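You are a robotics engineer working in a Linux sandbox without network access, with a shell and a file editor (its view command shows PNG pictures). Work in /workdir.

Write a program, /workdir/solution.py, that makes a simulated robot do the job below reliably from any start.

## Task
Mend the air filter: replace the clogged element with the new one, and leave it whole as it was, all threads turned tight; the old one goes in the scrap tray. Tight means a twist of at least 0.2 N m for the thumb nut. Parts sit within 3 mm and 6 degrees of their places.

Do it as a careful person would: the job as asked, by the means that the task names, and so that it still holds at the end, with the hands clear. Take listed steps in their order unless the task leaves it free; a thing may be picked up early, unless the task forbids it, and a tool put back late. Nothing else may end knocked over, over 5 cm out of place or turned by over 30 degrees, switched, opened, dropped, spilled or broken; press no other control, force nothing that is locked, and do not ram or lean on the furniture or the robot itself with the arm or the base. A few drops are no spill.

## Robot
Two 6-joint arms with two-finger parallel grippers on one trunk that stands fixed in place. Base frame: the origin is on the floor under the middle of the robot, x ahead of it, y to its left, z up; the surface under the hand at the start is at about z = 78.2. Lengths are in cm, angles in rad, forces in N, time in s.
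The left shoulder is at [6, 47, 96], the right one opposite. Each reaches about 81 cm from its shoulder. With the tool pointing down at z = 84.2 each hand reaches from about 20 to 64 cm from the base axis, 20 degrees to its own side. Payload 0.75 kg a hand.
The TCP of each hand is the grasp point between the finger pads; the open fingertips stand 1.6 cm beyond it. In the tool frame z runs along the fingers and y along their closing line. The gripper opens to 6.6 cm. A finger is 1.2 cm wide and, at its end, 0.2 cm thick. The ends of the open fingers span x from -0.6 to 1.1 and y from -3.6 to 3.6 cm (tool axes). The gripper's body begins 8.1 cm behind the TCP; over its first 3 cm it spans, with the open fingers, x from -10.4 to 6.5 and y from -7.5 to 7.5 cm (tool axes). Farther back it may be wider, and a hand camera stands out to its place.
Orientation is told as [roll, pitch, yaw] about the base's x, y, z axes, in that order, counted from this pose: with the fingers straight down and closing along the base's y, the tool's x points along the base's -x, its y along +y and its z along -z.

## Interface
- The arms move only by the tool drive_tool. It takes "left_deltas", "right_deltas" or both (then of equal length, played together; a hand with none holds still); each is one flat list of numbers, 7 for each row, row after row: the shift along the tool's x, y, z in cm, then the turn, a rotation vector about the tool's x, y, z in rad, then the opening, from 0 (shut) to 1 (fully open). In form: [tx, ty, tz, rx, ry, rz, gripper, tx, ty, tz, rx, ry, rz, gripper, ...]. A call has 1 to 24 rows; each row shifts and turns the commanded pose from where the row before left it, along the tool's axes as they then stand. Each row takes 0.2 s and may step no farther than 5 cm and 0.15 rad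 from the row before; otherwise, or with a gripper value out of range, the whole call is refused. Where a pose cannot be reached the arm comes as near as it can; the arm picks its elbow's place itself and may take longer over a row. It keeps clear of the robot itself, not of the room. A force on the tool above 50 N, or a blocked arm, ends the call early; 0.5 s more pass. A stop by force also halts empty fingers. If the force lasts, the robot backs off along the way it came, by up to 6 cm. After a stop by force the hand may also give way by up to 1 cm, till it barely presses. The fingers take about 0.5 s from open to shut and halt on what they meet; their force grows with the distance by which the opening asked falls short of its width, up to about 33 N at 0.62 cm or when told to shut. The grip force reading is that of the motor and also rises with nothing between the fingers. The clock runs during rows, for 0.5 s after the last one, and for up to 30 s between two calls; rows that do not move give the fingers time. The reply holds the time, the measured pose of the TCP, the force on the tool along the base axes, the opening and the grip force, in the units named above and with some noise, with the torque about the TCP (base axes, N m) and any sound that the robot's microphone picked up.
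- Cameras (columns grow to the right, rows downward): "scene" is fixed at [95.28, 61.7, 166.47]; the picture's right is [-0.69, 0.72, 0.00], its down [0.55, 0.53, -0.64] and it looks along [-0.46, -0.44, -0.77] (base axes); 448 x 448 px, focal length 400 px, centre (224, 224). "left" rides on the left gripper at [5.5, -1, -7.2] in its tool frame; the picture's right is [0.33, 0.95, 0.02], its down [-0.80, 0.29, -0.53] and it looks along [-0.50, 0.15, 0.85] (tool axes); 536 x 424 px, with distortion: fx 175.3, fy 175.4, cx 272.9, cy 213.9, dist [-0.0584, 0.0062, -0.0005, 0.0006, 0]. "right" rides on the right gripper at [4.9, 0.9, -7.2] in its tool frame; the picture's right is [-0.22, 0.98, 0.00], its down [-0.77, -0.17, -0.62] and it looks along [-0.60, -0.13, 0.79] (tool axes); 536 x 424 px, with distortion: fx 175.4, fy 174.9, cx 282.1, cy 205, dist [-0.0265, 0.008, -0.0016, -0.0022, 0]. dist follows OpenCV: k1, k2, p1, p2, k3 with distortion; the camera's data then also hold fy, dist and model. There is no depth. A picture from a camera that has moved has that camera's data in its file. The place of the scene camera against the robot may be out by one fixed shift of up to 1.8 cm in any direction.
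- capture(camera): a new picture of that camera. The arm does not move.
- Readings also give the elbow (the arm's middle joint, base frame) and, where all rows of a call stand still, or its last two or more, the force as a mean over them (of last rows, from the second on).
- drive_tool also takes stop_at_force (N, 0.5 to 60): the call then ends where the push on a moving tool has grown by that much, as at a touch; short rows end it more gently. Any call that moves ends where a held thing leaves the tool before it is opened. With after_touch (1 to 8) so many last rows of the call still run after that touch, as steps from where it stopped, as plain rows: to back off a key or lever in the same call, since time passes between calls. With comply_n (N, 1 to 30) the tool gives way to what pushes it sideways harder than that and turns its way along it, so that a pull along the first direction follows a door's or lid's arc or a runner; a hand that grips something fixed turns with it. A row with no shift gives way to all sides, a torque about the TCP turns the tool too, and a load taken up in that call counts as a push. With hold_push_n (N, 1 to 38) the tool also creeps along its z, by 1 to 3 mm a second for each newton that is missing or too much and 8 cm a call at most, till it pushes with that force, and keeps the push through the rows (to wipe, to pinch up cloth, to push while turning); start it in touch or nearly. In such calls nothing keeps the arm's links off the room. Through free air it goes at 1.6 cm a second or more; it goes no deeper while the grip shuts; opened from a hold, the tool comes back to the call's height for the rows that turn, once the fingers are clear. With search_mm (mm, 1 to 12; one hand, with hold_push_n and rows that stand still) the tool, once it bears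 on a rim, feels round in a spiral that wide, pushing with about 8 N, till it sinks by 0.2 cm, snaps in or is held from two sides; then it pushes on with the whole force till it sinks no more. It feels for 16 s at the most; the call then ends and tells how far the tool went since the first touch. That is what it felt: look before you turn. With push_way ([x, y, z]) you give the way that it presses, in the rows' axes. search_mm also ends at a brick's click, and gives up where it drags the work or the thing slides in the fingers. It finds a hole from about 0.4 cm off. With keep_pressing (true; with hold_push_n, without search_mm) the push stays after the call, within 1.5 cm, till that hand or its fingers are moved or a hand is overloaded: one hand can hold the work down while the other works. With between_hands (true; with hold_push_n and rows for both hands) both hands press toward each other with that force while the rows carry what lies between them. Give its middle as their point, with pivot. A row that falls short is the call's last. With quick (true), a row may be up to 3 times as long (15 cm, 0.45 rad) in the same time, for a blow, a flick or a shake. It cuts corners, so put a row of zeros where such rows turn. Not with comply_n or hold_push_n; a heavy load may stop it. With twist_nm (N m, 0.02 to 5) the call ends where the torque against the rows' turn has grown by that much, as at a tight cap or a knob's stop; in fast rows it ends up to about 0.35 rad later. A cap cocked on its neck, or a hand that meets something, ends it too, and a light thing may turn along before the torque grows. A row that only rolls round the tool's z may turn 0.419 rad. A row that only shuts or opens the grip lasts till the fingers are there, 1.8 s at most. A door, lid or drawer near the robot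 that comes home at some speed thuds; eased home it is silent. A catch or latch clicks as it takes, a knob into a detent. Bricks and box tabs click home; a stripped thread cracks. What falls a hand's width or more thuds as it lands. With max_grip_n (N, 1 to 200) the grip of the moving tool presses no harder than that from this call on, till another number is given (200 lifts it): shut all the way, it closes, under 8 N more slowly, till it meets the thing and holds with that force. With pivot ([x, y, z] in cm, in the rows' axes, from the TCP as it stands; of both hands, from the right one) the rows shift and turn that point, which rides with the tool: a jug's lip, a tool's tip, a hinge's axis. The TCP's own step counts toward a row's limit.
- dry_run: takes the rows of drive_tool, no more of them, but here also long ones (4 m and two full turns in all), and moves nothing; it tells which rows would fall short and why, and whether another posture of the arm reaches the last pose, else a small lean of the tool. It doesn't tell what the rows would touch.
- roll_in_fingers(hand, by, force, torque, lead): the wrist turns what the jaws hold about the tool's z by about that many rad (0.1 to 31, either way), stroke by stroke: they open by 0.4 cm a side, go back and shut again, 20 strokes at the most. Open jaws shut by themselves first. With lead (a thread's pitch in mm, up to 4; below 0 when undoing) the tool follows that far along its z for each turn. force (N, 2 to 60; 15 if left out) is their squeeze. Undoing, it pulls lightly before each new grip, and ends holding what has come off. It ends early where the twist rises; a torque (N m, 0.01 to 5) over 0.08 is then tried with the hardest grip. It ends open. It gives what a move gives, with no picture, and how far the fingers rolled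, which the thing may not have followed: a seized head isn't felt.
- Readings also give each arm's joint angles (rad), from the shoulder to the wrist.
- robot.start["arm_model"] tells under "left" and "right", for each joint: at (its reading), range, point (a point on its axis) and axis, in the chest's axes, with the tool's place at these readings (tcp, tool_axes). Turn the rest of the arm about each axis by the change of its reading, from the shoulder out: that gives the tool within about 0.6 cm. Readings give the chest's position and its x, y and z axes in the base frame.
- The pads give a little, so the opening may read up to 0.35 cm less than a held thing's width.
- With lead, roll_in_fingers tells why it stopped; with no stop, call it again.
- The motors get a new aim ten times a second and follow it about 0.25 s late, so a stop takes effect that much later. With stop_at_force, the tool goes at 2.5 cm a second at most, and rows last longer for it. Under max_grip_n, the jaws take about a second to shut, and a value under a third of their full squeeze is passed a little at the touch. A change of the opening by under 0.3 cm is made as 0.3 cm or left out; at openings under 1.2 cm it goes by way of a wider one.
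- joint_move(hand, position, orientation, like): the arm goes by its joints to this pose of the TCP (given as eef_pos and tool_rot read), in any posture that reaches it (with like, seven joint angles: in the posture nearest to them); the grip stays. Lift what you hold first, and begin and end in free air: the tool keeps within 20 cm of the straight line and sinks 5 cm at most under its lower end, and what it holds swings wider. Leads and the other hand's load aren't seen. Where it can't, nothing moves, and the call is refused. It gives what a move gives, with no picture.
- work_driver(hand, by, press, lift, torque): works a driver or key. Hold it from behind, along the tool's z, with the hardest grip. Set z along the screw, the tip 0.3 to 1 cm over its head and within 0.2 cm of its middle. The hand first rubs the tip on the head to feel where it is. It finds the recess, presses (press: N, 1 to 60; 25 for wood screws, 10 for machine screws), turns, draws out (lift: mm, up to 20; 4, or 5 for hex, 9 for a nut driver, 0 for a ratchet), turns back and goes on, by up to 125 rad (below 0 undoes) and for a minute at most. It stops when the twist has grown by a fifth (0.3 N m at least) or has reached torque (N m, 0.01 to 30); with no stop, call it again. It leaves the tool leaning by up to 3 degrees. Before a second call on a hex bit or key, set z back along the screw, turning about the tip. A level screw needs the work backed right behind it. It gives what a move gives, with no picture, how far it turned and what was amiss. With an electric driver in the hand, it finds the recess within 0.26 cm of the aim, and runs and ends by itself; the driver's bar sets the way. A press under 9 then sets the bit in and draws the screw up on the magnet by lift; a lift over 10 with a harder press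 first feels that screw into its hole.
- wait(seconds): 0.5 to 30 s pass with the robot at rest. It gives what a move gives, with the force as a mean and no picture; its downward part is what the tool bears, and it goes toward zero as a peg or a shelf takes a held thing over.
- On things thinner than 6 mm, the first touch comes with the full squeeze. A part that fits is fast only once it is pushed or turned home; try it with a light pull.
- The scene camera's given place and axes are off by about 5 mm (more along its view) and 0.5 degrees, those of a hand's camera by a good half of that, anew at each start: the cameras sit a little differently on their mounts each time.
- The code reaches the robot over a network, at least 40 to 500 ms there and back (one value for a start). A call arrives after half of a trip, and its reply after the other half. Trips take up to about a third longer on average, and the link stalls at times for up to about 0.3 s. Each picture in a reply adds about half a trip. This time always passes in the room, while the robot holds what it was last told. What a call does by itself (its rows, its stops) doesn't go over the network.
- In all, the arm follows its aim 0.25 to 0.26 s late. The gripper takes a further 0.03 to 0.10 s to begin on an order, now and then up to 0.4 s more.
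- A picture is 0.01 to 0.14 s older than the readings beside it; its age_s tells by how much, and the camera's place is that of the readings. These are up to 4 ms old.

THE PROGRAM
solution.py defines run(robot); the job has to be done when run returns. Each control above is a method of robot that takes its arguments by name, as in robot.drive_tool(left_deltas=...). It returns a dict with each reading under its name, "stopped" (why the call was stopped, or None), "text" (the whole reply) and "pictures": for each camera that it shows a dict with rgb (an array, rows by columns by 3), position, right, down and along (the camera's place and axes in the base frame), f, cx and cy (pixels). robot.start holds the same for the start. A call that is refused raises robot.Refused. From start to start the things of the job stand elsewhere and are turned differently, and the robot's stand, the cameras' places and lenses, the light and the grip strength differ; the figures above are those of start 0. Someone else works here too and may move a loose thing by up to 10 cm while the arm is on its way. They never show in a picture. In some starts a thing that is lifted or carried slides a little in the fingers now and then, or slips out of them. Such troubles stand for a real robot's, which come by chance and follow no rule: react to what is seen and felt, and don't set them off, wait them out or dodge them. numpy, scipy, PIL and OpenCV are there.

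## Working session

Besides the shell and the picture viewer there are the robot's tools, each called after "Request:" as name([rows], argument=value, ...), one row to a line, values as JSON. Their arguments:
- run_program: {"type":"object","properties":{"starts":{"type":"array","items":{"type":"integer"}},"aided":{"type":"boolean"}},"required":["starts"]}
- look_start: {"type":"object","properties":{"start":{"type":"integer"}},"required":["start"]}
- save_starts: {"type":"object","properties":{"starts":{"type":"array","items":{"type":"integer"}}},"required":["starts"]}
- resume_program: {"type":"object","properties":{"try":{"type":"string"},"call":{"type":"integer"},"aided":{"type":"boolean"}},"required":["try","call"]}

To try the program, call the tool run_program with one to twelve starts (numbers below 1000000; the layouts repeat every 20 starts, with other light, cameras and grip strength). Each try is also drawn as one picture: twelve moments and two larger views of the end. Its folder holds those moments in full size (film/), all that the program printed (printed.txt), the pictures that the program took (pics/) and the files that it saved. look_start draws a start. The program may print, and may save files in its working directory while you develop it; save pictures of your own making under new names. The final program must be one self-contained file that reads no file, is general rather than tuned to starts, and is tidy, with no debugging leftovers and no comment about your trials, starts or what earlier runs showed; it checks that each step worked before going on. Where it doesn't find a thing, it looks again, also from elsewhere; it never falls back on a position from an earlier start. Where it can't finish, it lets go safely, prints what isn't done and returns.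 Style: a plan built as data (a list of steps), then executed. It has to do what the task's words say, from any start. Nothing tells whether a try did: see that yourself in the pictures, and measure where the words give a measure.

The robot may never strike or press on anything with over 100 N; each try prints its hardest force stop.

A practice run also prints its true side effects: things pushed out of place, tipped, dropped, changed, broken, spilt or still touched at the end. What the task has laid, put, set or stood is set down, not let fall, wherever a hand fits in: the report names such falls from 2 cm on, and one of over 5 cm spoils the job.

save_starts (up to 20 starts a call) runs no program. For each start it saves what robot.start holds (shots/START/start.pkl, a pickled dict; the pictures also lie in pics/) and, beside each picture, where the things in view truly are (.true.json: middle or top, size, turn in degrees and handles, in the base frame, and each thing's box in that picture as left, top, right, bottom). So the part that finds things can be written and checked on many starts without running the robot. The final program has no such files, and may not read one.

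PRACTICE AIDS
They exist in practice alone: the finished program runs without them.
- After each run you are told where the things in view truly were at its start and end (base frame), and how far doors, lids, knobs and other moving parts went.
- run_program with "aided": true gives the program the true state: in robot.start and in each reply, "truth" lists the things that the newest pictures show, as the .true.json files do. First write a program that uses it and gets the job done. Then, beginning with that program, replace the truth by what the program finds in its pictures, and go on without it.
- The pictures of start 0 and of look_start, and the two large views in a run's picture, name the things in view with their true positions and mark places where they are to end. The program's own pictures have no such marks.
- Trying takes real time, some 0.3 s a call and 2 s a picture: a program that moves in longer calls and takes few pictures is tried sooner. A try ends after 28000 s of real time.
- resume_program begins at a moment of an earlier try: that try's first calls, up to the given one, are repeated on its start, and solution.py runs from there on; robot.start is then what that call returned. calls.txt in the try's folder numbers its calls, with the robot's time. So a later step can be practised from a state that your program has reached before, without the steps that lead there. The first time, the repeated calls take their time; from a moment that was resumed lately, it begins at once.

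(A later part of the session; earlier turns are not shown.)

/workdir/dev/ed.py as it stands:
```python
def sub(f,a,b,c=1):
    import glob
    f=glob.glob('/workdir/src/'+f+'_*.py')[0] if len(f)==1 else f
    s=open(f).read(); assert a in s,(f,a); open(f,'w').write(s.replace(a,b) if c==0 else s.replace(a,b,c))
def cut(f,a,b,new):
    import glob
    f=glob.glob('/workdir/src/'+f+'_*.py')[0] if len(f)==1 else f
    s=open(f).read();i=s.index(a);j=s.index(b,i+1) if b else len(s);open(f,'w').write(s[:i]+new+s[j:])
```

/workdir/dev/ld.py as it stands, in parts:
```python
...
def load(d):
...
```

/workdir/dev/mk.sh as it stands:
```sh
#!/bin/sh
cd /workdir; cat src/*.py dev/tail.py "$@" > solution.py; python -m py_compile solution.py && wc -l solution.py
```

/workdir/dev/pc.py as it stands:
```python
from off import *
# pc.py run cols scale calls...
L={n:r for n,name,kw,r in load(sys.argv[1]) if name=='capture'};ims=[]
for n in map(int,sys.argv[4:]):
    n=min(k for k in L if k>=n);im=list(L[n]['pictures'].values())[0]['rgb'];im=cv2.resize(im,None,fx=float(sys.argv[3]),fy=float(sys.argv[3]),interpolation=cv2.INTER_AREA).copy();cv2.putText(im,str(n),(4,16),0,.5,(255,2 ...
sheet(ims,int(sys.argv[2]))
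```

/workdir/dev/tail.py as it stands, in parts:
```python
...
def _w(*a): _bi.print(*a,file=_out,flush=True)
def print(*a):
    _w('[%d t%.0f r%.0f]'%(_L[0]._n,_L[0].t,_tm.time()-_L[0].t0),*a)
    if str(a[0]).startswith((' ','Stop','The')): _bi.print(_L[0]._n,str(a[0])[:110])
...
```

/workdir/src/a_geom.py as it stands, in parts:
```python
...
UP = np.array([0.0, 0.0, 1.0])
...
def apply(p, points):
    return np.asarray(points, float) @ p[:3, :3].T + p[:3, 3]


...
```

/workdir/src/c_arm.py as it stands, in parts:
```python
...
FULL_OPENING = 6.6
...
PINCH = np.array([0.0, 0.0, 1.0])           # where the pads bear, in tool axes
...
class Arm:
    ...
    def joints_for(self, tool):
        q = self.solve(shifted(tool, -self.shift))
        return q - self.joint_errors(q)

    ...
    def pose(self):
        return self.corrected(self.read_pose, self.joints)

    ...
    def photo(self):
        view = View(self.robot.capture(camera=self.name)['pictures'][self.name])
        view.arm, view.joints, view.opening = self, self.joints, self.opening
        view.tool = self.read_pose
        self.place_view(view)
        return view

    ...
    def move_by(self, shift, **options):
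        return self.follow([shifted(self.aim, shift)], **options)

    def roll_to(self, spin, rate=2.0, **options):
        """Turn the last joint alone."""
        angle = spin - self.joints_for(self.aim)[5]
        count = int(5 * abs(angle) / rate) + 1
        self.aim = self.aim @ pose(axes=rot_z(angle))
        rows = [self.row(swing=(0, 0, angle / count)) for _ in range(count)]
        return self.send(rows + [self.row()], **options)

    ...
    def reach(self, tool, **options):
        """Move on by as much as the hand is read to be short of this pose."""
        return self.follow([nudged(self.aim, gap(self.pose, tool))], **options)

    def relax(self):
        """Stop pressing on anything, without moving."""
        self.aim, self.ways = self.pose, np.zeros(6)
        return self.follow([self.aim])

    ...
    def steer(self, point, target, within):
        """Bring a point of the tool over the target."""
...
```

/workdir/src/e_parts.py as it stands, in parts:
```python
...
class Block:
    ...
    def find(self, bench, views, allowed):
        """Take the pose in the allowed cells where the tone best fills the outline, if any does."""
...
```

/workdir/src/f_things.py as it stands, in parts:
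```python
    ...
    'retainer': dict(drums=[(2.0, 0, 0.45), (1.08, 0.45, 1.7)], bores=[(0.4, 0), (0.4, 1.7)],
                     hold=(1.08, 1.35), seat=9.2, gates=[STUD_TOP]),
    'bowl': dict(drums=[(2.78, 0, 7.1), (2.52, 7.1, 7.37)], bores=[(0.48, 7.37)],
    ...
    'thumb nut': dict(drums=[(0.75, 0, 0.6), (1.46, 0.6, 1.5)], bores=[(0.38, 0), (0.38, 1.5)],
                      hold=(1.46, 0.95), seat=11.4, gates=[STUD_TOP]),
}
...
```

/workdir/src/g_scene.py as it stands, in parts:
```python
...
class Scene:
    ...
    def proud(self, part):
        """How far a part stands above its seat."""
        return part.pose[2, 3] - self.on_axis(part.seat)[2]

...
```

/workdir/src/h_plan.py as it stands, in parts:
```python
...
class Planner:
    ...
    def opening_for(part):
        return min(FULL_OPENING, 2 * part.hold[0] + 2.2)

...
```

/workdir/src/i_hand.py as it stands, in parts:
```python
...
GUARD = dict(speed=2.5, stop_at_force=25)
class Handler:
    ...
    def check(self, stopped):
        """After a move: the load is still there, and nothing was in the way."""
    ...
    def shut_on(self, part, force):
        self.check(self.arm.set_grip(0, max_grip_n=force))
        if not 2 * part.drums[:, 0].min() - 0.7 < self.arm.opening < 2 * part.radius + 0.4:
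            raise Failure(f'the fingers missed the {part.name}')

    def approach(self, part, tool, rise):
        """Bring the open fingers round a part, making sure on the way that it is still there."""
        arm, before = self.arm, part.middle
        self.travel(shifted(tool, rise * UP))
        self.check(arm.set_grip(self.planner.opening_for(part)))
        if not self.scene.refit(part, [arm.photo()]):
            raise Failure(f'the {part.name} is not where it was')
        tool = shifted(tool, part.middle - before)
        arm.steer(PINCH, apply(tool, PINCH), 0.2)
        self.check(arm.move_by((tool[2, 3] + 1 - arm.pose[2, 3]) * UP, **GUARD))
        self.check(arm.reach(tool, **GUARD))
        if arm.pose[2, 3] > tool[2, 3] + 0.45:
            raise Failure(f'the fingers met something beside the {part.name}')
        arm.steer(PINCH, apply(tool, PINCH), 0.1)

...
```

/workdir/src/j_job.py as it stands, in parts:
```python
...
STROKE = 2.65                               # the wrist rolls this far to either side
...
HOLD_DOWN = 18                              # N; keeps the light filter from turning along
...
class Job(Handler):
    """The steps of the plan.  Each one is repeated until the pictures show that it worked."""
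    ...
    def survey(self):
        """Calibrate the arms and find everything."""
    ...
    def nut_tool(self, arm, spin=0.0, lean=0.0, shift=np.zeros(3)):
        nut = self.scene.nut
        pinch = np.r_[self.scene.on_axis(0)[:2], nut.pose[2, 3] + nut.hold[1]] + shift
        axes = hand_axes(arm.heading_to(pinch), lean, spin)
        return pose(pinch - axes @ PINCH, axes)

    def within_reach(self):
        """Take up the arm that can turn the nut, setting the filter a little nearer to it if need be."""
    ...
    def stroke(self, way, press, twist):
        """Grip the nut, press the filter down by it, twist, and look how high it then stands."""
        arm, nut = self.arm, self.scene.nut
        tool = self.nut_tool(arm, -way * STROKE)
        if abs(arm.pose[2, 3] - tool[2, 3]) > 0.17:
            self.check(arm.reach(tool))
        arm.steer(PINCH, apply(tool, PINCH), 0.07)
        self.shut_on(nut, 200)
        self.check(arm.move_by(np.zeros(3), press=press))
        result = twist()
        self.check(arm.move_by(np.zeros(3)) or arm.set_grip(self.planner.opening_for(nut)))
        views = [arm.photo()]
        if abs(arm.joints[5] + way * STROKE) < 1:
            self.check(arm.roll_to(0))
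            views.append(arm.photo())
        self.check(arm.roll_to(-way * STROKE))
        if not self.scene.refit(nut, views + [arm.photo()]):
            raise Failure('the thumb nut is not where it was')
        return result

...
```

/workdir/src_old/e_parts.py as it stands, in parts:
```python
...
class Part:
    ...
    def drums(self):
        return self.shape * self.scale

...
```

```bash
cd /workdir/dev; cat > rd.py <<'E'
import pickle,sys,numpy as np
np.set_printoptions(precision=2,suppress=True)
f=open('/workdir/runs/%s/log.pkl'%sys.argv[1],'rb');a,b=map(int,sys.argv[2:4]);nm=sys.argv[4] if len(sys.argv)>4 else '';print('==',sys.argv[1]);h='left'
while 1:
    try: n,name,kw,r=pickle.load(f)
    except EOFError: break
    if n>b: break
    if n<a: continue
    if name=='capture':
        print(n,'cap',[(t['centre'],t['foot_top_z'][0],t['tilt'],t['yaw']) for t in r.get('truth',[]) if nm and nm in t['name']]);continue
    if 'refused' in r: print(n,'refused',np.array(kw['position']),np.array(kw['like']));continue
    h=kw.get('hand') or ('left' if 'left_deltas' in kw else 'right');rows=np.reshape(kw.get(h+'_deltas',[0]*7),(-1,7))
    print(n,name[:5],rows[:,:3].sum(0),'%.2f'%rows[:,5].sum(),rows[-1,6],'->',r[h+'_eef_pos'],'F',r[h+'_ft_force'],'w',r[h+'_gripper_width'],r[h+'_gripper_force'],r[h+'_joint angles'] if name[0]=='j' else '','STOP' if r['stopped'] else '')
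E
python rd.py 017_start24 271 278 retainer; python rd.py 017_start26 240 245 retainer; python rd.py 017_start28 255 262 retainer; python rd.py 017_start22 498 503 nut;  python rd.py 017_start26 559 565 nut; python rd.py 017_start24 420 422; python rd.py 017_start26 273 275;python pc.py ../runs/017_start24 2 1 270 275
```

```text
== 017_start24
271 drive [-0.5   0.32  3.38] 0.01 0.646 -> [41.64, 3.36, 90.49] F [-0.3, -0.9, 2.6] w 4.29 0.2  
272 drive [-0.12  0.03  1.43] 0.00 0.646 -> [41.7, 3.19, 88.98] F [-0.2, -1.3, 2.1] w 4.29 0.3  
273 drive [-0.14 -0.07  0.  ] -0.00 0.646 -> [41.81, 3.35, 88.87] F [1.4, -1.4, 2.0] w 4.29 0.1  
274 drive [0. 0. 0.] 0.00 0.0 -> [41.7, 3.51, 88.79] F [-2.2, 3.2, 0.7] w 3.62 11.7  
275 cap [([41.8, 3.7, 87.8], 87.0, 0, -123.0)]
276 drive [ 1.31 -0.81 -6.37] -0.02 0.0 -> [41.88, 3.32, 90.6] F [2.1, -1.2, 0.0] w 1.24 0.0  STOP
277 drive [ 0.52 -0.29 -1.58] 0.00 0.0 -> [41.8, 3.31, 90.6] F [3.5, -3.2, -4.6] w 0.7 15.1  
278 drive [ 0.84 -0.53 -4.82] -0.01 0.0 -> [41.9, 3.16, 95.52] F [-0.1, 1.1, -0.9] w 0.0 23.7  STOP
== 017_start26
240 drive [-0.95 -0.25  4.18] -0.01 0.655 -> [46.06, 6.32, 90.81] F [0.9, -0.6, 2.4] w 4.3 0.0  
241 drive [-0.08 -0.16  1.09] -0.00 0.655 -> [46.14, 6.23, 89.79] F [1.2, -1.4, 1.5] w 4.3 0.0  
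242 drive [0. 0. 0.] 0.00 0.0 -> [46.07, 6.3, 89.49] F [0.5, -0.8, 1.9] w 3.7 12.3  
243 cap [([46.4, 6.6, 88.1], 87.3, 0, -62.0)]
244 drive [ 1.45  0.44 -6.47] 0.01 0.0 -> [46.04, 6.26, 91.82] F [-1.3, 3.1, -1.5] w 0.83 0.1  STOP
245 drive [ 0.55  0.21 -1.61] -0.00 0.0 -> [46.02, 6.31, 91.85] F [0.3, 0.6, -9.7] w 0.71 24.7  
== 017_start28
255 drive [0.43 0.05 3.44] -0.00 0.652 -> [45.06, 8.99, 90.52] F [1.2, -0.3, 1.3] w 4.28 0.1  
256 drive [0.21 0.05 1.4 ] -0.01 0.652 -> [45.12, 9.16, 89.0] F [0.5, 1.3, 2.2] w 4.28 0.0  
257 drive [-0.05 -0.15  0.  ] 0.00 0.652 -> [45.04, 9.04, 88.93] F [0.7, -0.7, 2.5] w 4.28 0.1  
258 drive [0. 0. 0.] 0.00 0.0 -> [45.09, 9.06, 89.05] F [-2.1, 1.3, 1.6] w 2.05 12.2  STOP
259 drive [-0.59 -0.01 -1.48] 0.00 0.0 -> [45.08, 9.04, 89.24] F [1.3, -0.6, -2.9] w 2.05 12.2  
260 drive [0. 0. 0.] 0.00 0.689 -> [45.16, 8.99, 89.49] F [2.4, -2.3, -1.6] w 4.55 0.0  
261 drive [-0.84 -0.07 -4.83] 0.00 0.689 -> [45.24, 8.92, 94.25] F [0.0, 0.3, -3.4] w 4.55 0.1  
262 joint [0 0 0] 0.00 0 -> [45.21, 8.95, 95.35] F [-9.0, 8.0, -2.7] w 4.55 0.0 [0.763, 0.791, 0.0, 0.698, 0.017, 1.691, -1.237] 
== 017_start22
498 joint [0 0 0] 0.00 0 -> [42.39, 3.22, 93.19] F [-8.5, 9.2, -1.5] w 6.56 0.0 [0.885, 0.946, 0.0, 0.476, -0.024, 1.747, 2.616] 
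499 drive [0. 0. 0.] 0.00 0.765 -> [42.51, 3.04, 93.03] F [3.3, -5.6, 1.5] w 5.06 0.1  
500 cap [([42.3, 2.9, 90.2], 89.4, 0, 70.0)]
501 drive [-0.13  0.07 -0.02] 0.00 0.765 -> [42.34, 3.26, 92.05] F [10.3, -12.9, -0.1] w 5.06 0.0  
502 drive [ 0.06 -0.11  1.41] 0.01 0.765 -> [42.55, 3.21, 91.56] F [2.0, -3.4, 0.8] w 5.06 0.1  
503 drive [ 0.12  0.13 -0.35] -0.00 0.765 -> [42.64, 3.1, 91.55] F [5.7, -8.4, 2.6] w 5.06 0.0  
== 017_start26
559 drive [0. 0. 0.] -5.00 0.768 -> [46.08, 6.49, 91.2] F [8.6, -7.7, 1.2] w 5.13 0.0  
560 cap [([46.3, 6.8, 90.3], 89.5, 0, -39.0)]
561 drive [ 0.02 -0.34 -1.63] -0.04 0.768 -> [46.07, 6.32, 92.46] F [10.8, -10.8, 1.4] w 5.13 0.1  
562 drive [-0.19 -0.07  0.  ] 0.00 0.768 -> [45.93, 6.53, 92.42] F [-0.7, 1.0, -1.6] w 5.13 0.1  
563 drive [ 0.14 -0.13  0.  ] 0.00 0.768 -> [46.1, 6.45, 92.62] F [-0.2, -0.8, -2.3] w 5.13 0.0  
564 drive [0. 0. 0.] 0.00 0.0 -> [46.16, 6.51, 92.8] F [-3.6, 3.5, -2.9] w 0.0 25.3  
565 drive [0.02 0.34 0.27] 0.01 0.0 -> [46.24, 6.46, 92.79] F [2.2, -2.4, -0.8] w 0.0 24.4  
== 017_start24
420 joint [0 0 0] 0.00 0 -> [48.08, 12.81, 94.84] F [0.9, -0.5, -3.3] w 1.97 12.5 [0.66, 0.771, 0.0, 0.752, 0.061, 1.665, 1.131] 
421 refused [41.61  3.03 97.55] [ 0.97  0.74  0.    0.8  -0.24  1.51 -1.94]
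422 drive [ 1.19 -5.14  0.32] 1.79 0.0 -> [45.1, 7.83, 94.8] F [8.5, -8.5, 0.6] w 1.97 12.2  
== 017_start26
273 joint [0 0 0] 0.00 0 -> [46.4, 6.31, 95.48] F [-0.9, -0.5, -2.8] w 3.84 12.6 [0.764, 0.693, 0.0, 0.885, 0.073, 1.384, 2.772] 
274 refused [58.34 24.85 96.55] [ 0.47  0.9   0.    0.5  -0.19  1.75 -1.36]
275 drive [-9.65 -1.47  1.45] 2.04 0.0 -> [53.53, 15.25, 95.31] F [-11.7, 7.3, -2.6] w 3.84 13.0  
```

View /workdir/pics/a.png

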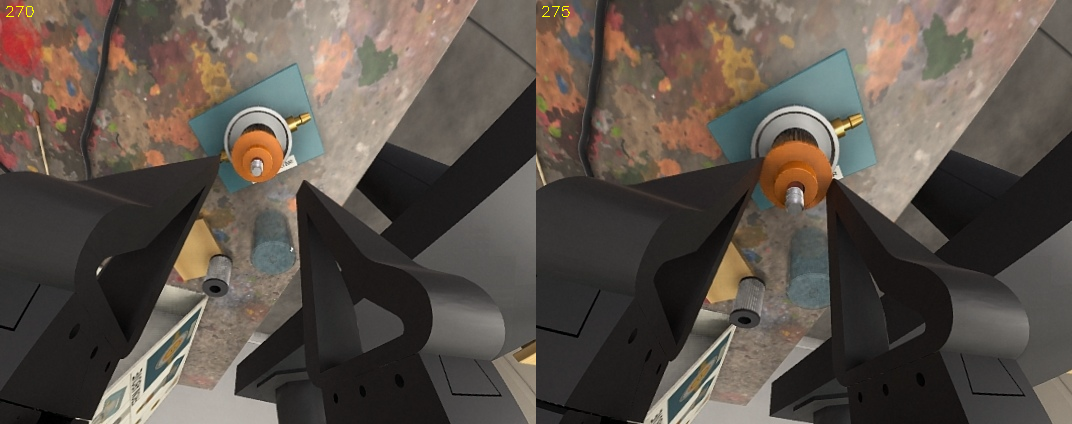

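```bash
cd /workdir/dev && python - <<'E'
from ed import *
sub('c','    def relax(self):','''    def descend(self, height, **options):
        """Come to a height from above, in ever shorter steps, since the joints stick and slip."""
        for _ in range(10):
            above = self.pose[2, 3] - height
            if -0.25 < above < 0.17:
                return None
            if self.pose[2, 3] - self.aim[2, 3] > 1.8:
                break
            stopped = self.move_by((0.2 - above if above < 0 else -max(above - 0.6, 0.7 * above)) * UP, **options)
            if stopped:
                return stopped
        return 'it does not get to the height'

    def relax(self):''')
cut('i','        self.check(arm.move_by((tool[2, 3] + 1','        arm.steer(PINCH, apply(tool, PINCH), 0.1)','''        self.check(arm.descend(tool[2, 3], **GUARD))
''')
sub('i',"if not 2 * part.drums[:, 0].min() - 0.7 < self.arm.opening < 2 * part.radius + 0.4:","if not -0.8 < self.arm.opening - 2 * part.hold[0] < 0.5:")
sub('h',"return min(FULL_OPENING, 2 * part.hold[0] + 2.2)","return min(FULL_OPENING, 2 * part.hold[0] + 2.2 * part.hold[0] / part.radius)")
sub('f','hold=(1.08, 1.35)','hold=(1.08, 1.45)')
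sub('f','hold=(1.46, 0.95)','hold=(1.46, 1.05)')
sub('j','''        if abs(arm.pose[2, 3] - tool[2, 3]) > 0.17:
            self.check(arm.reach(tool))
''','''        self.check(arm.descend(tool[2, 3]))
''')
E
cat > x3.py <<'E'
def _run(robot):
    r=robot.start;np.set_printoptions(precision=2)
    def tw(r): return float(r['left_moment'][2])
    s=''
    for k in range(30):
        r=robot.drive_tool(left_deltas=[0,0,0,0,0,.05,0]+[0]*7);s+=' %.2f'%tw(r)
        if k%3==2: robot.capture(camera='left');s+=' (%s %s)'%(robot.truth['thumb nut']['yaw'],robot.truth['air filter base']['yaw'])
    _bi.print(s);s=''
    for k in range(30):
        r=robot.drive_tool(left_deltas=[0,0,0,0,0,-.05,0]+[0]*7);s+=' %.2f'%tw(r)
        if k%3==2: robot.capture(camera='left');s+=' (%s %s)'%(robot.truth['thumb nut']['yaw'],robot.truth['air filter base']['yaw'])
    _bi.print(s)
E
cd ..; dev/mk.sh dev/x3.py; for s in 24 26; do grep "nut twist" runs/017_start$s/notes.txt | tail -1; done
```

```text
1862 solution.py
    625 thumb nut twist [2.2  2.16 0.23] tilt 0 0.25 | true [41.7, 4.0] z0 89.1 tilt 0 yaw -35.0
    603 thumb nut twist [0.75 0.71 0.08] tilt 0 0.33 | true [46.3, 6.8] z0 89.5 tilt 0 yaw 137.0
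```

Request:
resume_program(try="017_start26", call=603, aided=true)

```text
start 26: the program ran to its end; ended at 907 s after 80 calls; force stops 0; side effects: the hand isn't clear of af bowl; picture: runs/018_start26/film.png
truly, at the start (base frame, cm): air filter base middle [46.5, 6.6, 84.5], turned -63.0 degrees; new element middle [48.4, 24.0, 81.8], turned -82.0 degrees; element retainer middle [46.5, 6.6, 88.1], turned -63.0 degrees; filter bowl middle [46.5, 6.6, 85.8], turned -63.0 degrees; thumb nut middle [46.5, 6.6, 90.2], turned -63.0 degrees; clogged element middle [46.5, 6.6, 84.8], turned -63.0 degrees; scrap top [49.2, -16.4, 78.7], turned -77.0 degrees; scrap tray middle [49.2, -16.4, 79.7], turned -77.0 degrees; spares board middle [48.4, 22.9, 78.8], turned -86.0 degrees
truly, at the end (base frame, cm): air filter base middle [43.6, 10.8, 84.5], turned -78.0 degrees; new element middle [43.6, 10.8, 84.8], turned -129.0 degrees; element retainer middle [43.5, 10.9, 88.1], turned -67.0 degrees; filter bowl middle [43.3, 11.3, 87.3], turned 25.0 degrees; thumb nut middle [68.0, -0.6, 79.0], turned -120.0 degrees; clogged element middle [48.7, -15.3, 81.2], turned -44.0 degrees; scrap top [49.2, -16.4, 78.7], turned -77.0 degrees; spares board middle [48.3, 23.6, 78.8], turned -87.0 degrees; scrap tray middle [49.2, -16.4, 79.7], turned -77.0 degrees; air hose middle [72.0, 19.2, 79.1]; used cotton swab middle [67.9, 28.1, 78.5], turned -77.0 degrees; airbrush needle stop middle [72.0, -21.0, 78.8], turned to 0.0 degrees (shut 0.0, open 360.0); paper towel middle [84.7, -1.2, 78.5], its own corners [[79.4, 9.6, 78.8], [78.0, -11.1, 78.9], [90.0, -12.0, 78.8], [91.3, 8.6, 79.3]], 100% lying open; sponge middle [84.2, 20.2, 79.9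]
truly, parts that move: airbrush needle stop turns from 0 (shut) to 360 (open) degrees: 0 at the start, 0 to 0 on the way, 0 at the end
 0.06 0.07 0.04 (-120.0 -78.0) 0.07 0.03 0.08 (-120.0 -78.0) 0.05 0.08 0.07 (-120.0 -78.0) 0.10 0.04 0.05 (-120.0 -78.0) -0.02 -0.02 -0.01 (-120.0 -78.0) -0.06 -0.03 -0.02 (-120.0 -78.0) 0.00 -0.05 -0.04 (-120.0 -78.0) 0.03 -0.02 -0.04 (-120.0 -78.0) -0.04 -0.01 -0.02 (-120.0 -78.0) -0.04 -0.01 -0.02 (-120.0 -78.0)
 -0.10 -0.08 -0.11 (-120.0 -78.0) -0.03 -0.09 -0.04 (-120.0 -78.0) -0.09 -0.05 -0.07 (-120.0 -78.0) -0.09 -0.04 -0.06 (-120.0 -78.0) -0.07 -0.03 -0.04 (-120.0 -78.0) -0.11 -0.06 -0.06 (-120.0 -78.0) -0.04 -0.04 -0.09 (-120.0 -78.0) -0.06 -0.08 -0.07 (-120.0 -78.0) -0.03 -0.06 -0.06 (-120.0 -78.0) -0.10 -0.07 -0.05 (-120.0 -78.0)
```

```bash
cd /workdir/dev && cat > x3.py <<'E'
def _run(robot):
    j=Job(robot);j.survey();sc=j.scene;j.find(sc.nut);j.within_reach();a=j.arm
    def yaw(): a.photo();return '(%d)'%((robot.truth['thumb nut']['yaw']-robot.truth['air filter base']['yaw']+180)%360-180)
    def steps(d,n):
        s=yaw()
        for k in range(n):
            t=a.joints_for(a.aim)[5]+d
            if abs(t)>3: break
            a.roll_to(t);s+=' %.2f'%a.twist
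            if k%4==3: s+=' '+yaw()
        _w('C',s.replace('0.','.'),robot.truth['air filter base']['yaw'])
    j.approach(sc.nut,j.nut_tool(a,STROKE),2.5);_w('C proud',sc.proud(sc.nut))
    j.stroke(-1,HOLD_DOWN,lambda:(steps(-.04,16),a.roll_to(.8)))
    def home():
        st=a.roll_to(STROKE-.3,.6,twist_nm=.2);_w('C stop',bool(st),'%.2f'%a.twist,yaw())
        if st: a.move_by(np.zeros(3),press=HOLD_DOWN);steps(.04,28)
        return st
    for k in range(5):
        if j.stroke(1,HOLD_DOWN,home): break
    j.stroke(1,HOLD_DOWN,lambda:steps(.04,12));_w('C proud',sc.proud(sc.nut))
    a.roll_to(0);j.stroke(-1,HOLD_DOWN,lambda:steps(-.04,24))
E
cd ..; dev/mk.sh dev/x3.py
```

```text
1871 solution.py
```

Request:
run_program(starts=[24,26,40,41], aided=true)

```text
start 24: the program ran to its end; ended at 364 s after 258 calls; force stops 0; side effects: the hand isn't clear of af keeper; af nut was turned back after it was tightened; picture: runs/019_start24/film.png
truly, at the start (base frame, cm): air filter base middle [43.6, 1.6, 84.3], turned -127.0 degrees; new element middle [37.8, 23.5, 81.5], turned -38.0 degrees; element retainer middle [43.6, 1.6, 87.8], turned -127.0 degrees; filter bowl middle [43.6, 1.6, 85.6], turned -127.0 degrees; thumb nut middle [43.6, 1.6, 89.8], turned -127.0 degrees; clogged element middle [43.6, 1.6, 84.5], turned -127.0 degrees; scrap top [52.0, -17.4, 78.6], turned -101.0 degrees; spares board middle [42.5, 24.0, 78.6], turned -43.0 degrees; scrap tray middle [52.0, -17.4, 79.7], turned -101.0 degrees
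truly, at the end (base frame, cm): air filter base middle [42.0, 3.7, 84.3], turned -131.0 degrees; new element middle [37.8, 23.5, 81.5], turned -38.0 degrees; element retainer middle [42.0, 3.7, 87.8], turned -130.0 degrees; filter bowl middle [42.0, 3.8, 85.6], turned -126.0 degrees; thumb nut middle [42.0, 3.7, 89.8], turned -112.0 degrees; clogged element middle [42.0, 3.7, 84.5], turned -130.0 degrees; scrap top [52.0, -17.4, 78.6], turned -101.0 degrees; spares board middle [42.5, 24.0, 78.6], turned -43.0 degrees; scrap tray middle [52.0, -17.4, 79.7], turned -101.0 degrees; air hose middle [67.2, 11.9, 79.1]; used cotton swab middle [64.1, 21.3, 78.4], turned -79.0 degrees; sponge middle [80.1, 12.8, 79.8]; paper towel middle [80.0, -8.5, 78.4], its own corners [[75.0, 2.5, 78.7], [73.0, -18.2, 78.8], [84.9, -19.5, 78.7], [86.9, 1.1, 79.2]], 100% lying open; airbrush needle stop middle [66.7, -27.9, 78.8], turned to 0.0 degrees (shut 0.0, open 360.0)
truly, parts that move: airbrush needle stop turns from 0 (shut) to 360 (open) degrees: 0 at the start, 0 to 0 on the way, 0 at the end; airbrush paint lever turns from 0 (shut) to 22 (open) degrees: -0 at the start, -0 to -0 on the way, -0 at the end; airbrush air button slides from 0 (shut) to 2 (open) mm: -0 at the start, -0 to -0 on the way, -0 at the end

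start 26: the program ran to its end; ended at 263 s after 235 calls; force stops 0; side effects: the hand isn't clear of af nut; af nut was turned back after it was tightened; picture: runs/019_start26/film.png
truly, at the start (base frame, cm): air filter base middle [46.5, 6.6, 84.5], turned -63.0 degrees; new element middle [48.4, 24.0, 81.8], turned -82.0 degrees; element retainer middle [46.5, 6.6, 88.1], turned -63.0 degrees; filter bowl middle [46.5, 6.6, 85.8], turned -63.0 degrees; thumb nut middle [46.5, 6.6, 90.2], turned -63.0 degrees; clogged element middle [46.5, 6.6, 84.8], turned -63.0 degrees; scrap top [49.2, -16.4, 78.7], turned -77.0 degrees; scrap tray middle [49.2, -16.4, 79.7], turned -77.0 degrees; spares board middle [48.4, 22.9, 78.8], turned -86.0 degrees
truly, at the end (base frame, cm): air filter base middle [46.6, 6.5, 84.5], turned -66.0 degrees; new element middle [48.4, 24.0, 81.8], turned -82.0 degrees; element retainer middle [46.5, 6.5, 88.1], turned -66.0 degrees; filter bowl middle [46.6, 6.6, 85.8], turned -65.0 degrees; thumb nut middle [46.6, 6.5, 90.2], turned -46.0 degrees; clogged element middle [46.5, 6.5, 84.8], turned -66.0 degrees; scrap top [49.2, -16.4, 78.7], turned -77.0 degrees; spares board middle [48.4, 22.9, 78.8], turned -86.0 degrees; scrap tray middle [49.2, -16.4, 79.7], turned -77.0 degrees; air hose middle [72.0, 19.2, 79.1]; airbrush needle stop middle [72.0, -21.0, 78.8], turned to 0.0 degrees (shut 0.0, open 360.0); paper towel middle [84.7, -1.2, 78.5], its own corners [[79.4, 9.6, 78.8], [78.0, -11.1, 78.9], [90.0, -12.0, 78.8], [91.3, 8.6, 79.3]], 100% lying open; sponge middle [84.2, 20.2, 79.9]
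truly, parts that move: airbrush needle stop turns from 0 (shut) to 360 (open) degrees: 0 at the start, 0 to 0 on the way, 0 at the end; airbrush air button slides from 0 (shut) to 2 (open) mm: -0 at the start, -0 to -0 on the way, -0 at the end

start 40: the program ran to its end; ended at 290 s after 245 calls; force stops 0; side effects: the hand isn't clear of af nut; picture: runs/019_start40/film.png
truly, at the start (base frame, cm): air filter base middle [46.9, -10.9, 84.3], turned -80.0 degrees; new element middle [37.7, 13.9, 81.6], turned -164.0 degrees; element retainer middle [46.9, -10.9, 87.9], turned -80.0 degrees; filter bowl middle [46.9, -10.9, 85.6], turned -80.0 degrees; thumb nut middle [46.9, -10.9, 89.9], turned -80.0 degrees; clogged element middle [46.9, -10.9, 84.6], turned -80.0 degrees; scrap top [41.7, -28.2, 78.6], turned -126.0 degrees; spares board middle [35.7, 16.1, 78.7], turned -92.0 degrees; scrap tray middle [41.7, -28.2, 79.6], turned -126.0 degrees; used cotton swab middle [65.0, 12.5, 78.4], turned -84.0 degrees; airbrush needle stop middle [63.4, -36.7, 78.8], turned to 0.0 degrees (shut 0.0, open 360.0); air hose middle [68.2, 2.2, 79.1]; airbrush middle [63.1, -43.2, 79.1], turned -81.0 degrees; nozzle cap middle [76.9, -40.5, 92.2], turned -87.0 degrees
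truly, at the end (base frame, cm): air filter base middle [46.7, -11.3, 84.3], turned -78.0 degrees; new element middle [37.7, 13.9, 81.6], turned -164.0 degrees; element retainer middle [46.7, -11.3, 87.9], turned -79.0 degrees; filter bowl middle [46.7, -11.2, 85.6], turned 32.0 degrees; thumb nut middle [46.7, -11.3, 89.9], turned -103.0 degrees; clogged element middle [46.7, -11.3, 84.6], turned -79.0 degrees; scrap top [41.7, -28.2, 78.6], turned -126.0 degrees; scrap tray middle [41.7, -28.2, 79.6], turned -126.0 degrees; air hose middle [68.2, 2.2, 79.1]; air filter leaflet middle [38.8, 49.0, 91.4], turned -94.0 degrees; used cotton swab middle [65.0, 12.5, 78.4], turned -84.0 degrees; spares board middle [35.7, 16.1, 78.7], turned -92.0 degrees; airbrush needle stop middle [63.4, -36.7, 78.8], turned to 0.0 degrees (shut 0.0, open 360.0); paper towel middle [78.3, -18.5, 78.4], its own corners [[74.3, -7.1, 78.7], [70.5, -27.6, 78.9], [82.3, -29.8, 78.8], [86.0, -9.5, 79.2]], 100% lying open; sponge middle [80.2, 2.8, 79.8]; airbrush middle [63.1, -43.2, 79.1], turned -81.0 degrees
truly, parts that move: airbrush needle stop turns from 0 (shut) to 360 (open) degrees: 0 at the start, 0 to 0 on the way, 0 at the end; airbrush air button slides from 0 (shut) to 2 (open) mm: -0 at the start, -0 to -0 on the way, -0 at the end

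start 41: the program ran to its end; ended at 317 s after 256 calls; force stops 0; side effects: the hand isn't clear of af nut; af nut was turned back after it was tightened; picture: runs/019_start41/film.png
truly, at the start (base frame, cm): air filter base middle [39.5, -9.3, 84.4], turned -46.0 degrees; new element middle [46.9, 15.7, 81.8], turned -92.0 degrees; element retainer middle [39.5, -9.3, 87.9], turned -46.0 degrees; filter bowl middle [39.5, -9.3, 85.6], turned -46.0 degrees; thumb nut middle [39.5, -9.3, 89.9], turned -110.0 degrees; clogged element middle [39.5, -9.3, 84.6], turned -46.0 degrees; scrap top [41.0, -37.0, 78.8], turned -74.0 degrees; spares board middle [46.7, 12.9, 78.8], turned -145.0 degrees; scrap tray middle [41.0, -37.0, 80.0], turned -74.0 degrees; airbrush needle stop middle [57.7, -41.8, 78.9], turned to 0.0 degrees (shut 0.0, open 360.0); nozzle cap middle [70.4, -47.7, 92.4], turned -97.0 degrees; airbrush middle [56.3, -48.2, 79.2], turned -91.0 degrees; detail brush middle [63.8, -50.3, 78.6], turned 163.0 degrees; round squeeze bottle middle [70.4, -47.7, 84.8], turned -97.0 degrees; cleaning pot lid middle [61.0, -62.7, 84.0], turned -75.0 degrees; used cotton swab middle [67.2, 6.5, 78.6], turned -93.0 degrees
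truly, at the end (base frame, cm): air filter base middle [39.6, -9.2, 84.4], turned -72.0 degrees; new element middle [46.9, 15.7, 81.8], turned -92.0 degrees; element retainer middle [39.6, -9.2, 87.9], turned -71.0 degrees; filter bowl middle [39.7, -9.2, 85.6], turned 56.0 degrees; thumb nut middle [39.6, -9.2, 89.9], turned 18.0 degrees; clogged element middle [39.6, -9.2, 84.6], turned -71.0 degrees; scrap top [41.0, -37.0, 78.8], turned -74.0 degrees; spares board middle [46.7, 12.9, 78.8], turned -145.0 degrees; scrap tray middle [41.0, -37.0, 80.0], turned -74.0 degrees; air hose middle [66.7, -2.3, 79.2]; air filter leaflet middle [46.9, 45.3, 92.6], turned -94.0 degrees; used cotton swab middle [67.2, 6.5, 78.6], turned -93.0 degrees; airbrush needle stop middle [57.7, -41.8, 78.9], turned to 0.0 degrees (shut 0.0, open 360.0); paper towel middle [75.3, -26.2, 78.5], its own corners [[73.2, -14.4, 78.9], [66.2, -33.9, 79.0], [77.4, -38.0, 78.9], [84.4, -18.6, 79.4]], 100% lying open; sponge middle [80.7, -5.6, 80.0]; airbrush middle [56.3, -48.2, 79.2], turned -91.0 degrees
truly, parts that move: airbrush needle stop turns from 0 (shut) to 360 (open) degrees: 0 at the start, 0 to 0 on the way, 0 at the end; airbrush air button slides from 0 (shut) to 2 (open) mm: -0 at the start, -0 to -0 on the way, -0 at the end
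```

```bash
cd /workdir; for d in runs/019_*; do echo $d; grep "^C\|heard" $d/notes.txt | cut -c1-250; done
```

```text
runs/019_start24
C proud -0.06118075753350638
C (0) -.14 -.15 -.10 -.10 (8) -.09 -.10 -.11 -.11 (17) -.12 -.12 -.04 -.09 (26) -.09 -.11 -.12 -.11 (35) -126.0
C stop False -0.09 (121)
C stop True -0.32 (-5)
C (-5) .21 .41 .44 .49 (-12) .57 .58 .57 .52 (-16) .54 .51 .45 .33 (-16) .32 .32 .34 .36 (-16) .44 .45 .46 .42 (-17) .28 .17 .27 .13 (-18) -.02 .19 .26 .04 (-18) -130.0
C (-18) .43 .44 .45 .44 (-19) .11 .22 .23 .30 (-19) .41 .38 .48 -.02 (-19) -131.0
C proud -0.08626954765593098
C (-19) -.14 -.27 -.33 -.40 (-19) -.50 -.51 -.49 -.43 (-18) -.47 -.26 -.23 -.23 (-11) -.23 -.21 -.23 -.19 (-2) -.30 -.30 -.22 -.25 (7) -.24 -.14 -.18 -.14 (17) -131.0
runs/019_start26
C proud -0.02207451662962967
C (0) -.21 -.15 -.15 -.13 (8) -.11 -.11 -.07 -.10 (17) -.11 -.08 -.07 -.08 (27) -.08 -.07 -.11 -.09 (36) -63.0
C stop False -0.10 (119)
C stop True -0.29 (-5)
C (-6) .28 .47 .46 .50 (-11) .58 .56 .56 .51 (-14) .50 .53 .30 .32 (-14) .35 .40 .45 .52 (-14) .55 .39 .38 .46 (-22) .47 .48 .38 .31 (-27) .24 .15 .11 .08 (-27) -64.0
C (-26) .37 .44 .57 .55 (-27) .53 .51 .54 .54 (-28) .23 .36 .30 .36 (-28) -66.0
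C proud -0.09297899400887388
C (-28) -.48 -.62 -.50 -.41 (-26) -.39 -.37 -.36 -.32 (-17) -.33 -.26 -.29 -.22 (-8) -.24 -.19 -.17 -.15 (1) -.15 -.16 -.09 -.22 (11) -.12 -.11 -.06 -.10 (20) -66.0
runs/019_start40
C proud 0.023093995432617476
C (0) -.12 -.16 -.14 -.14 (9) -.12 -.09 -.08 -.10 (18) -.08 -.07 -.11 -.10 (27) -.05 -.06 -.09 -.09 (37) -80.0
C stop False -0.10 (122)
C stop True -0.31 (-8)
C (-7) .39 .46 .44 .41 (-12) .50 .52 .47 .54 (-14) .50 .50 .51 .53 (-14) .53 .50 .55 .49 (-15) .51 .45 .36 .34 (-20) .37 .40 .42 .48 (-28) .44 .46 .48 .47 (-29) -112.0
C (-30) .47 .47 .43 .39 (-30) .41 .34 .31 .25 (-30) .35 .40 .46 .49 (-30) -116.0
C proud -0.14810550238607334
C (-30) -.26 -.30 -.30 -.48 (-30) -.52 -.48 -.47 -.48 (-29) -.48 -.54 -.42 -.51 (-28) -.51 -.54 -.54 -.48 (-27) -.50 -.43 -.56 -.52 (-26) -.48 -.51 -.49 -.51 (-26) -78.0
runs/019_start41
C proud -0.0025218610251442897
C (-64) -.09 -.10 -.11 -.09 (-56) -.07 -.08 -.08 -.07 (-47) -.13 -.07 -.12 -.10 (-38) -.09 -.11 -.10 -.11 (-29) -46.0
C stop False -0.12 (58)
C stop False 0.10 (130)
C stop True -0.19 (-3)
C (-3) .23 .25 .25 .27 (-9) .20 .23 .35 .34 (-12) .38 .30 .37 .37 (-20) .39 .44 .43 .42 (-24) .42 .41 .45 .47 (-28) .46 .46 .16 .24 (-29) .22 .12 .28 .33 (-29) -53.0
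C (-30) .25 .38 .43 .49 (-30) .47 .43 .48 .47 (-30) .47 .49 .46 .46 (-30) -72.0
C proud -0.04987186378545516
C (-30) -.13 -.16 -.19 -.24 (-30) -.37 -.39 -.40 -.43 (-30) -.33 -.27 -.31 -.30 (-21) -.27 -.24 -.31 -.24 (-11) -.17 -.21 -.17 -.18 (-2) -.15 -.13 -.12 -.17 (7) -72.0
```

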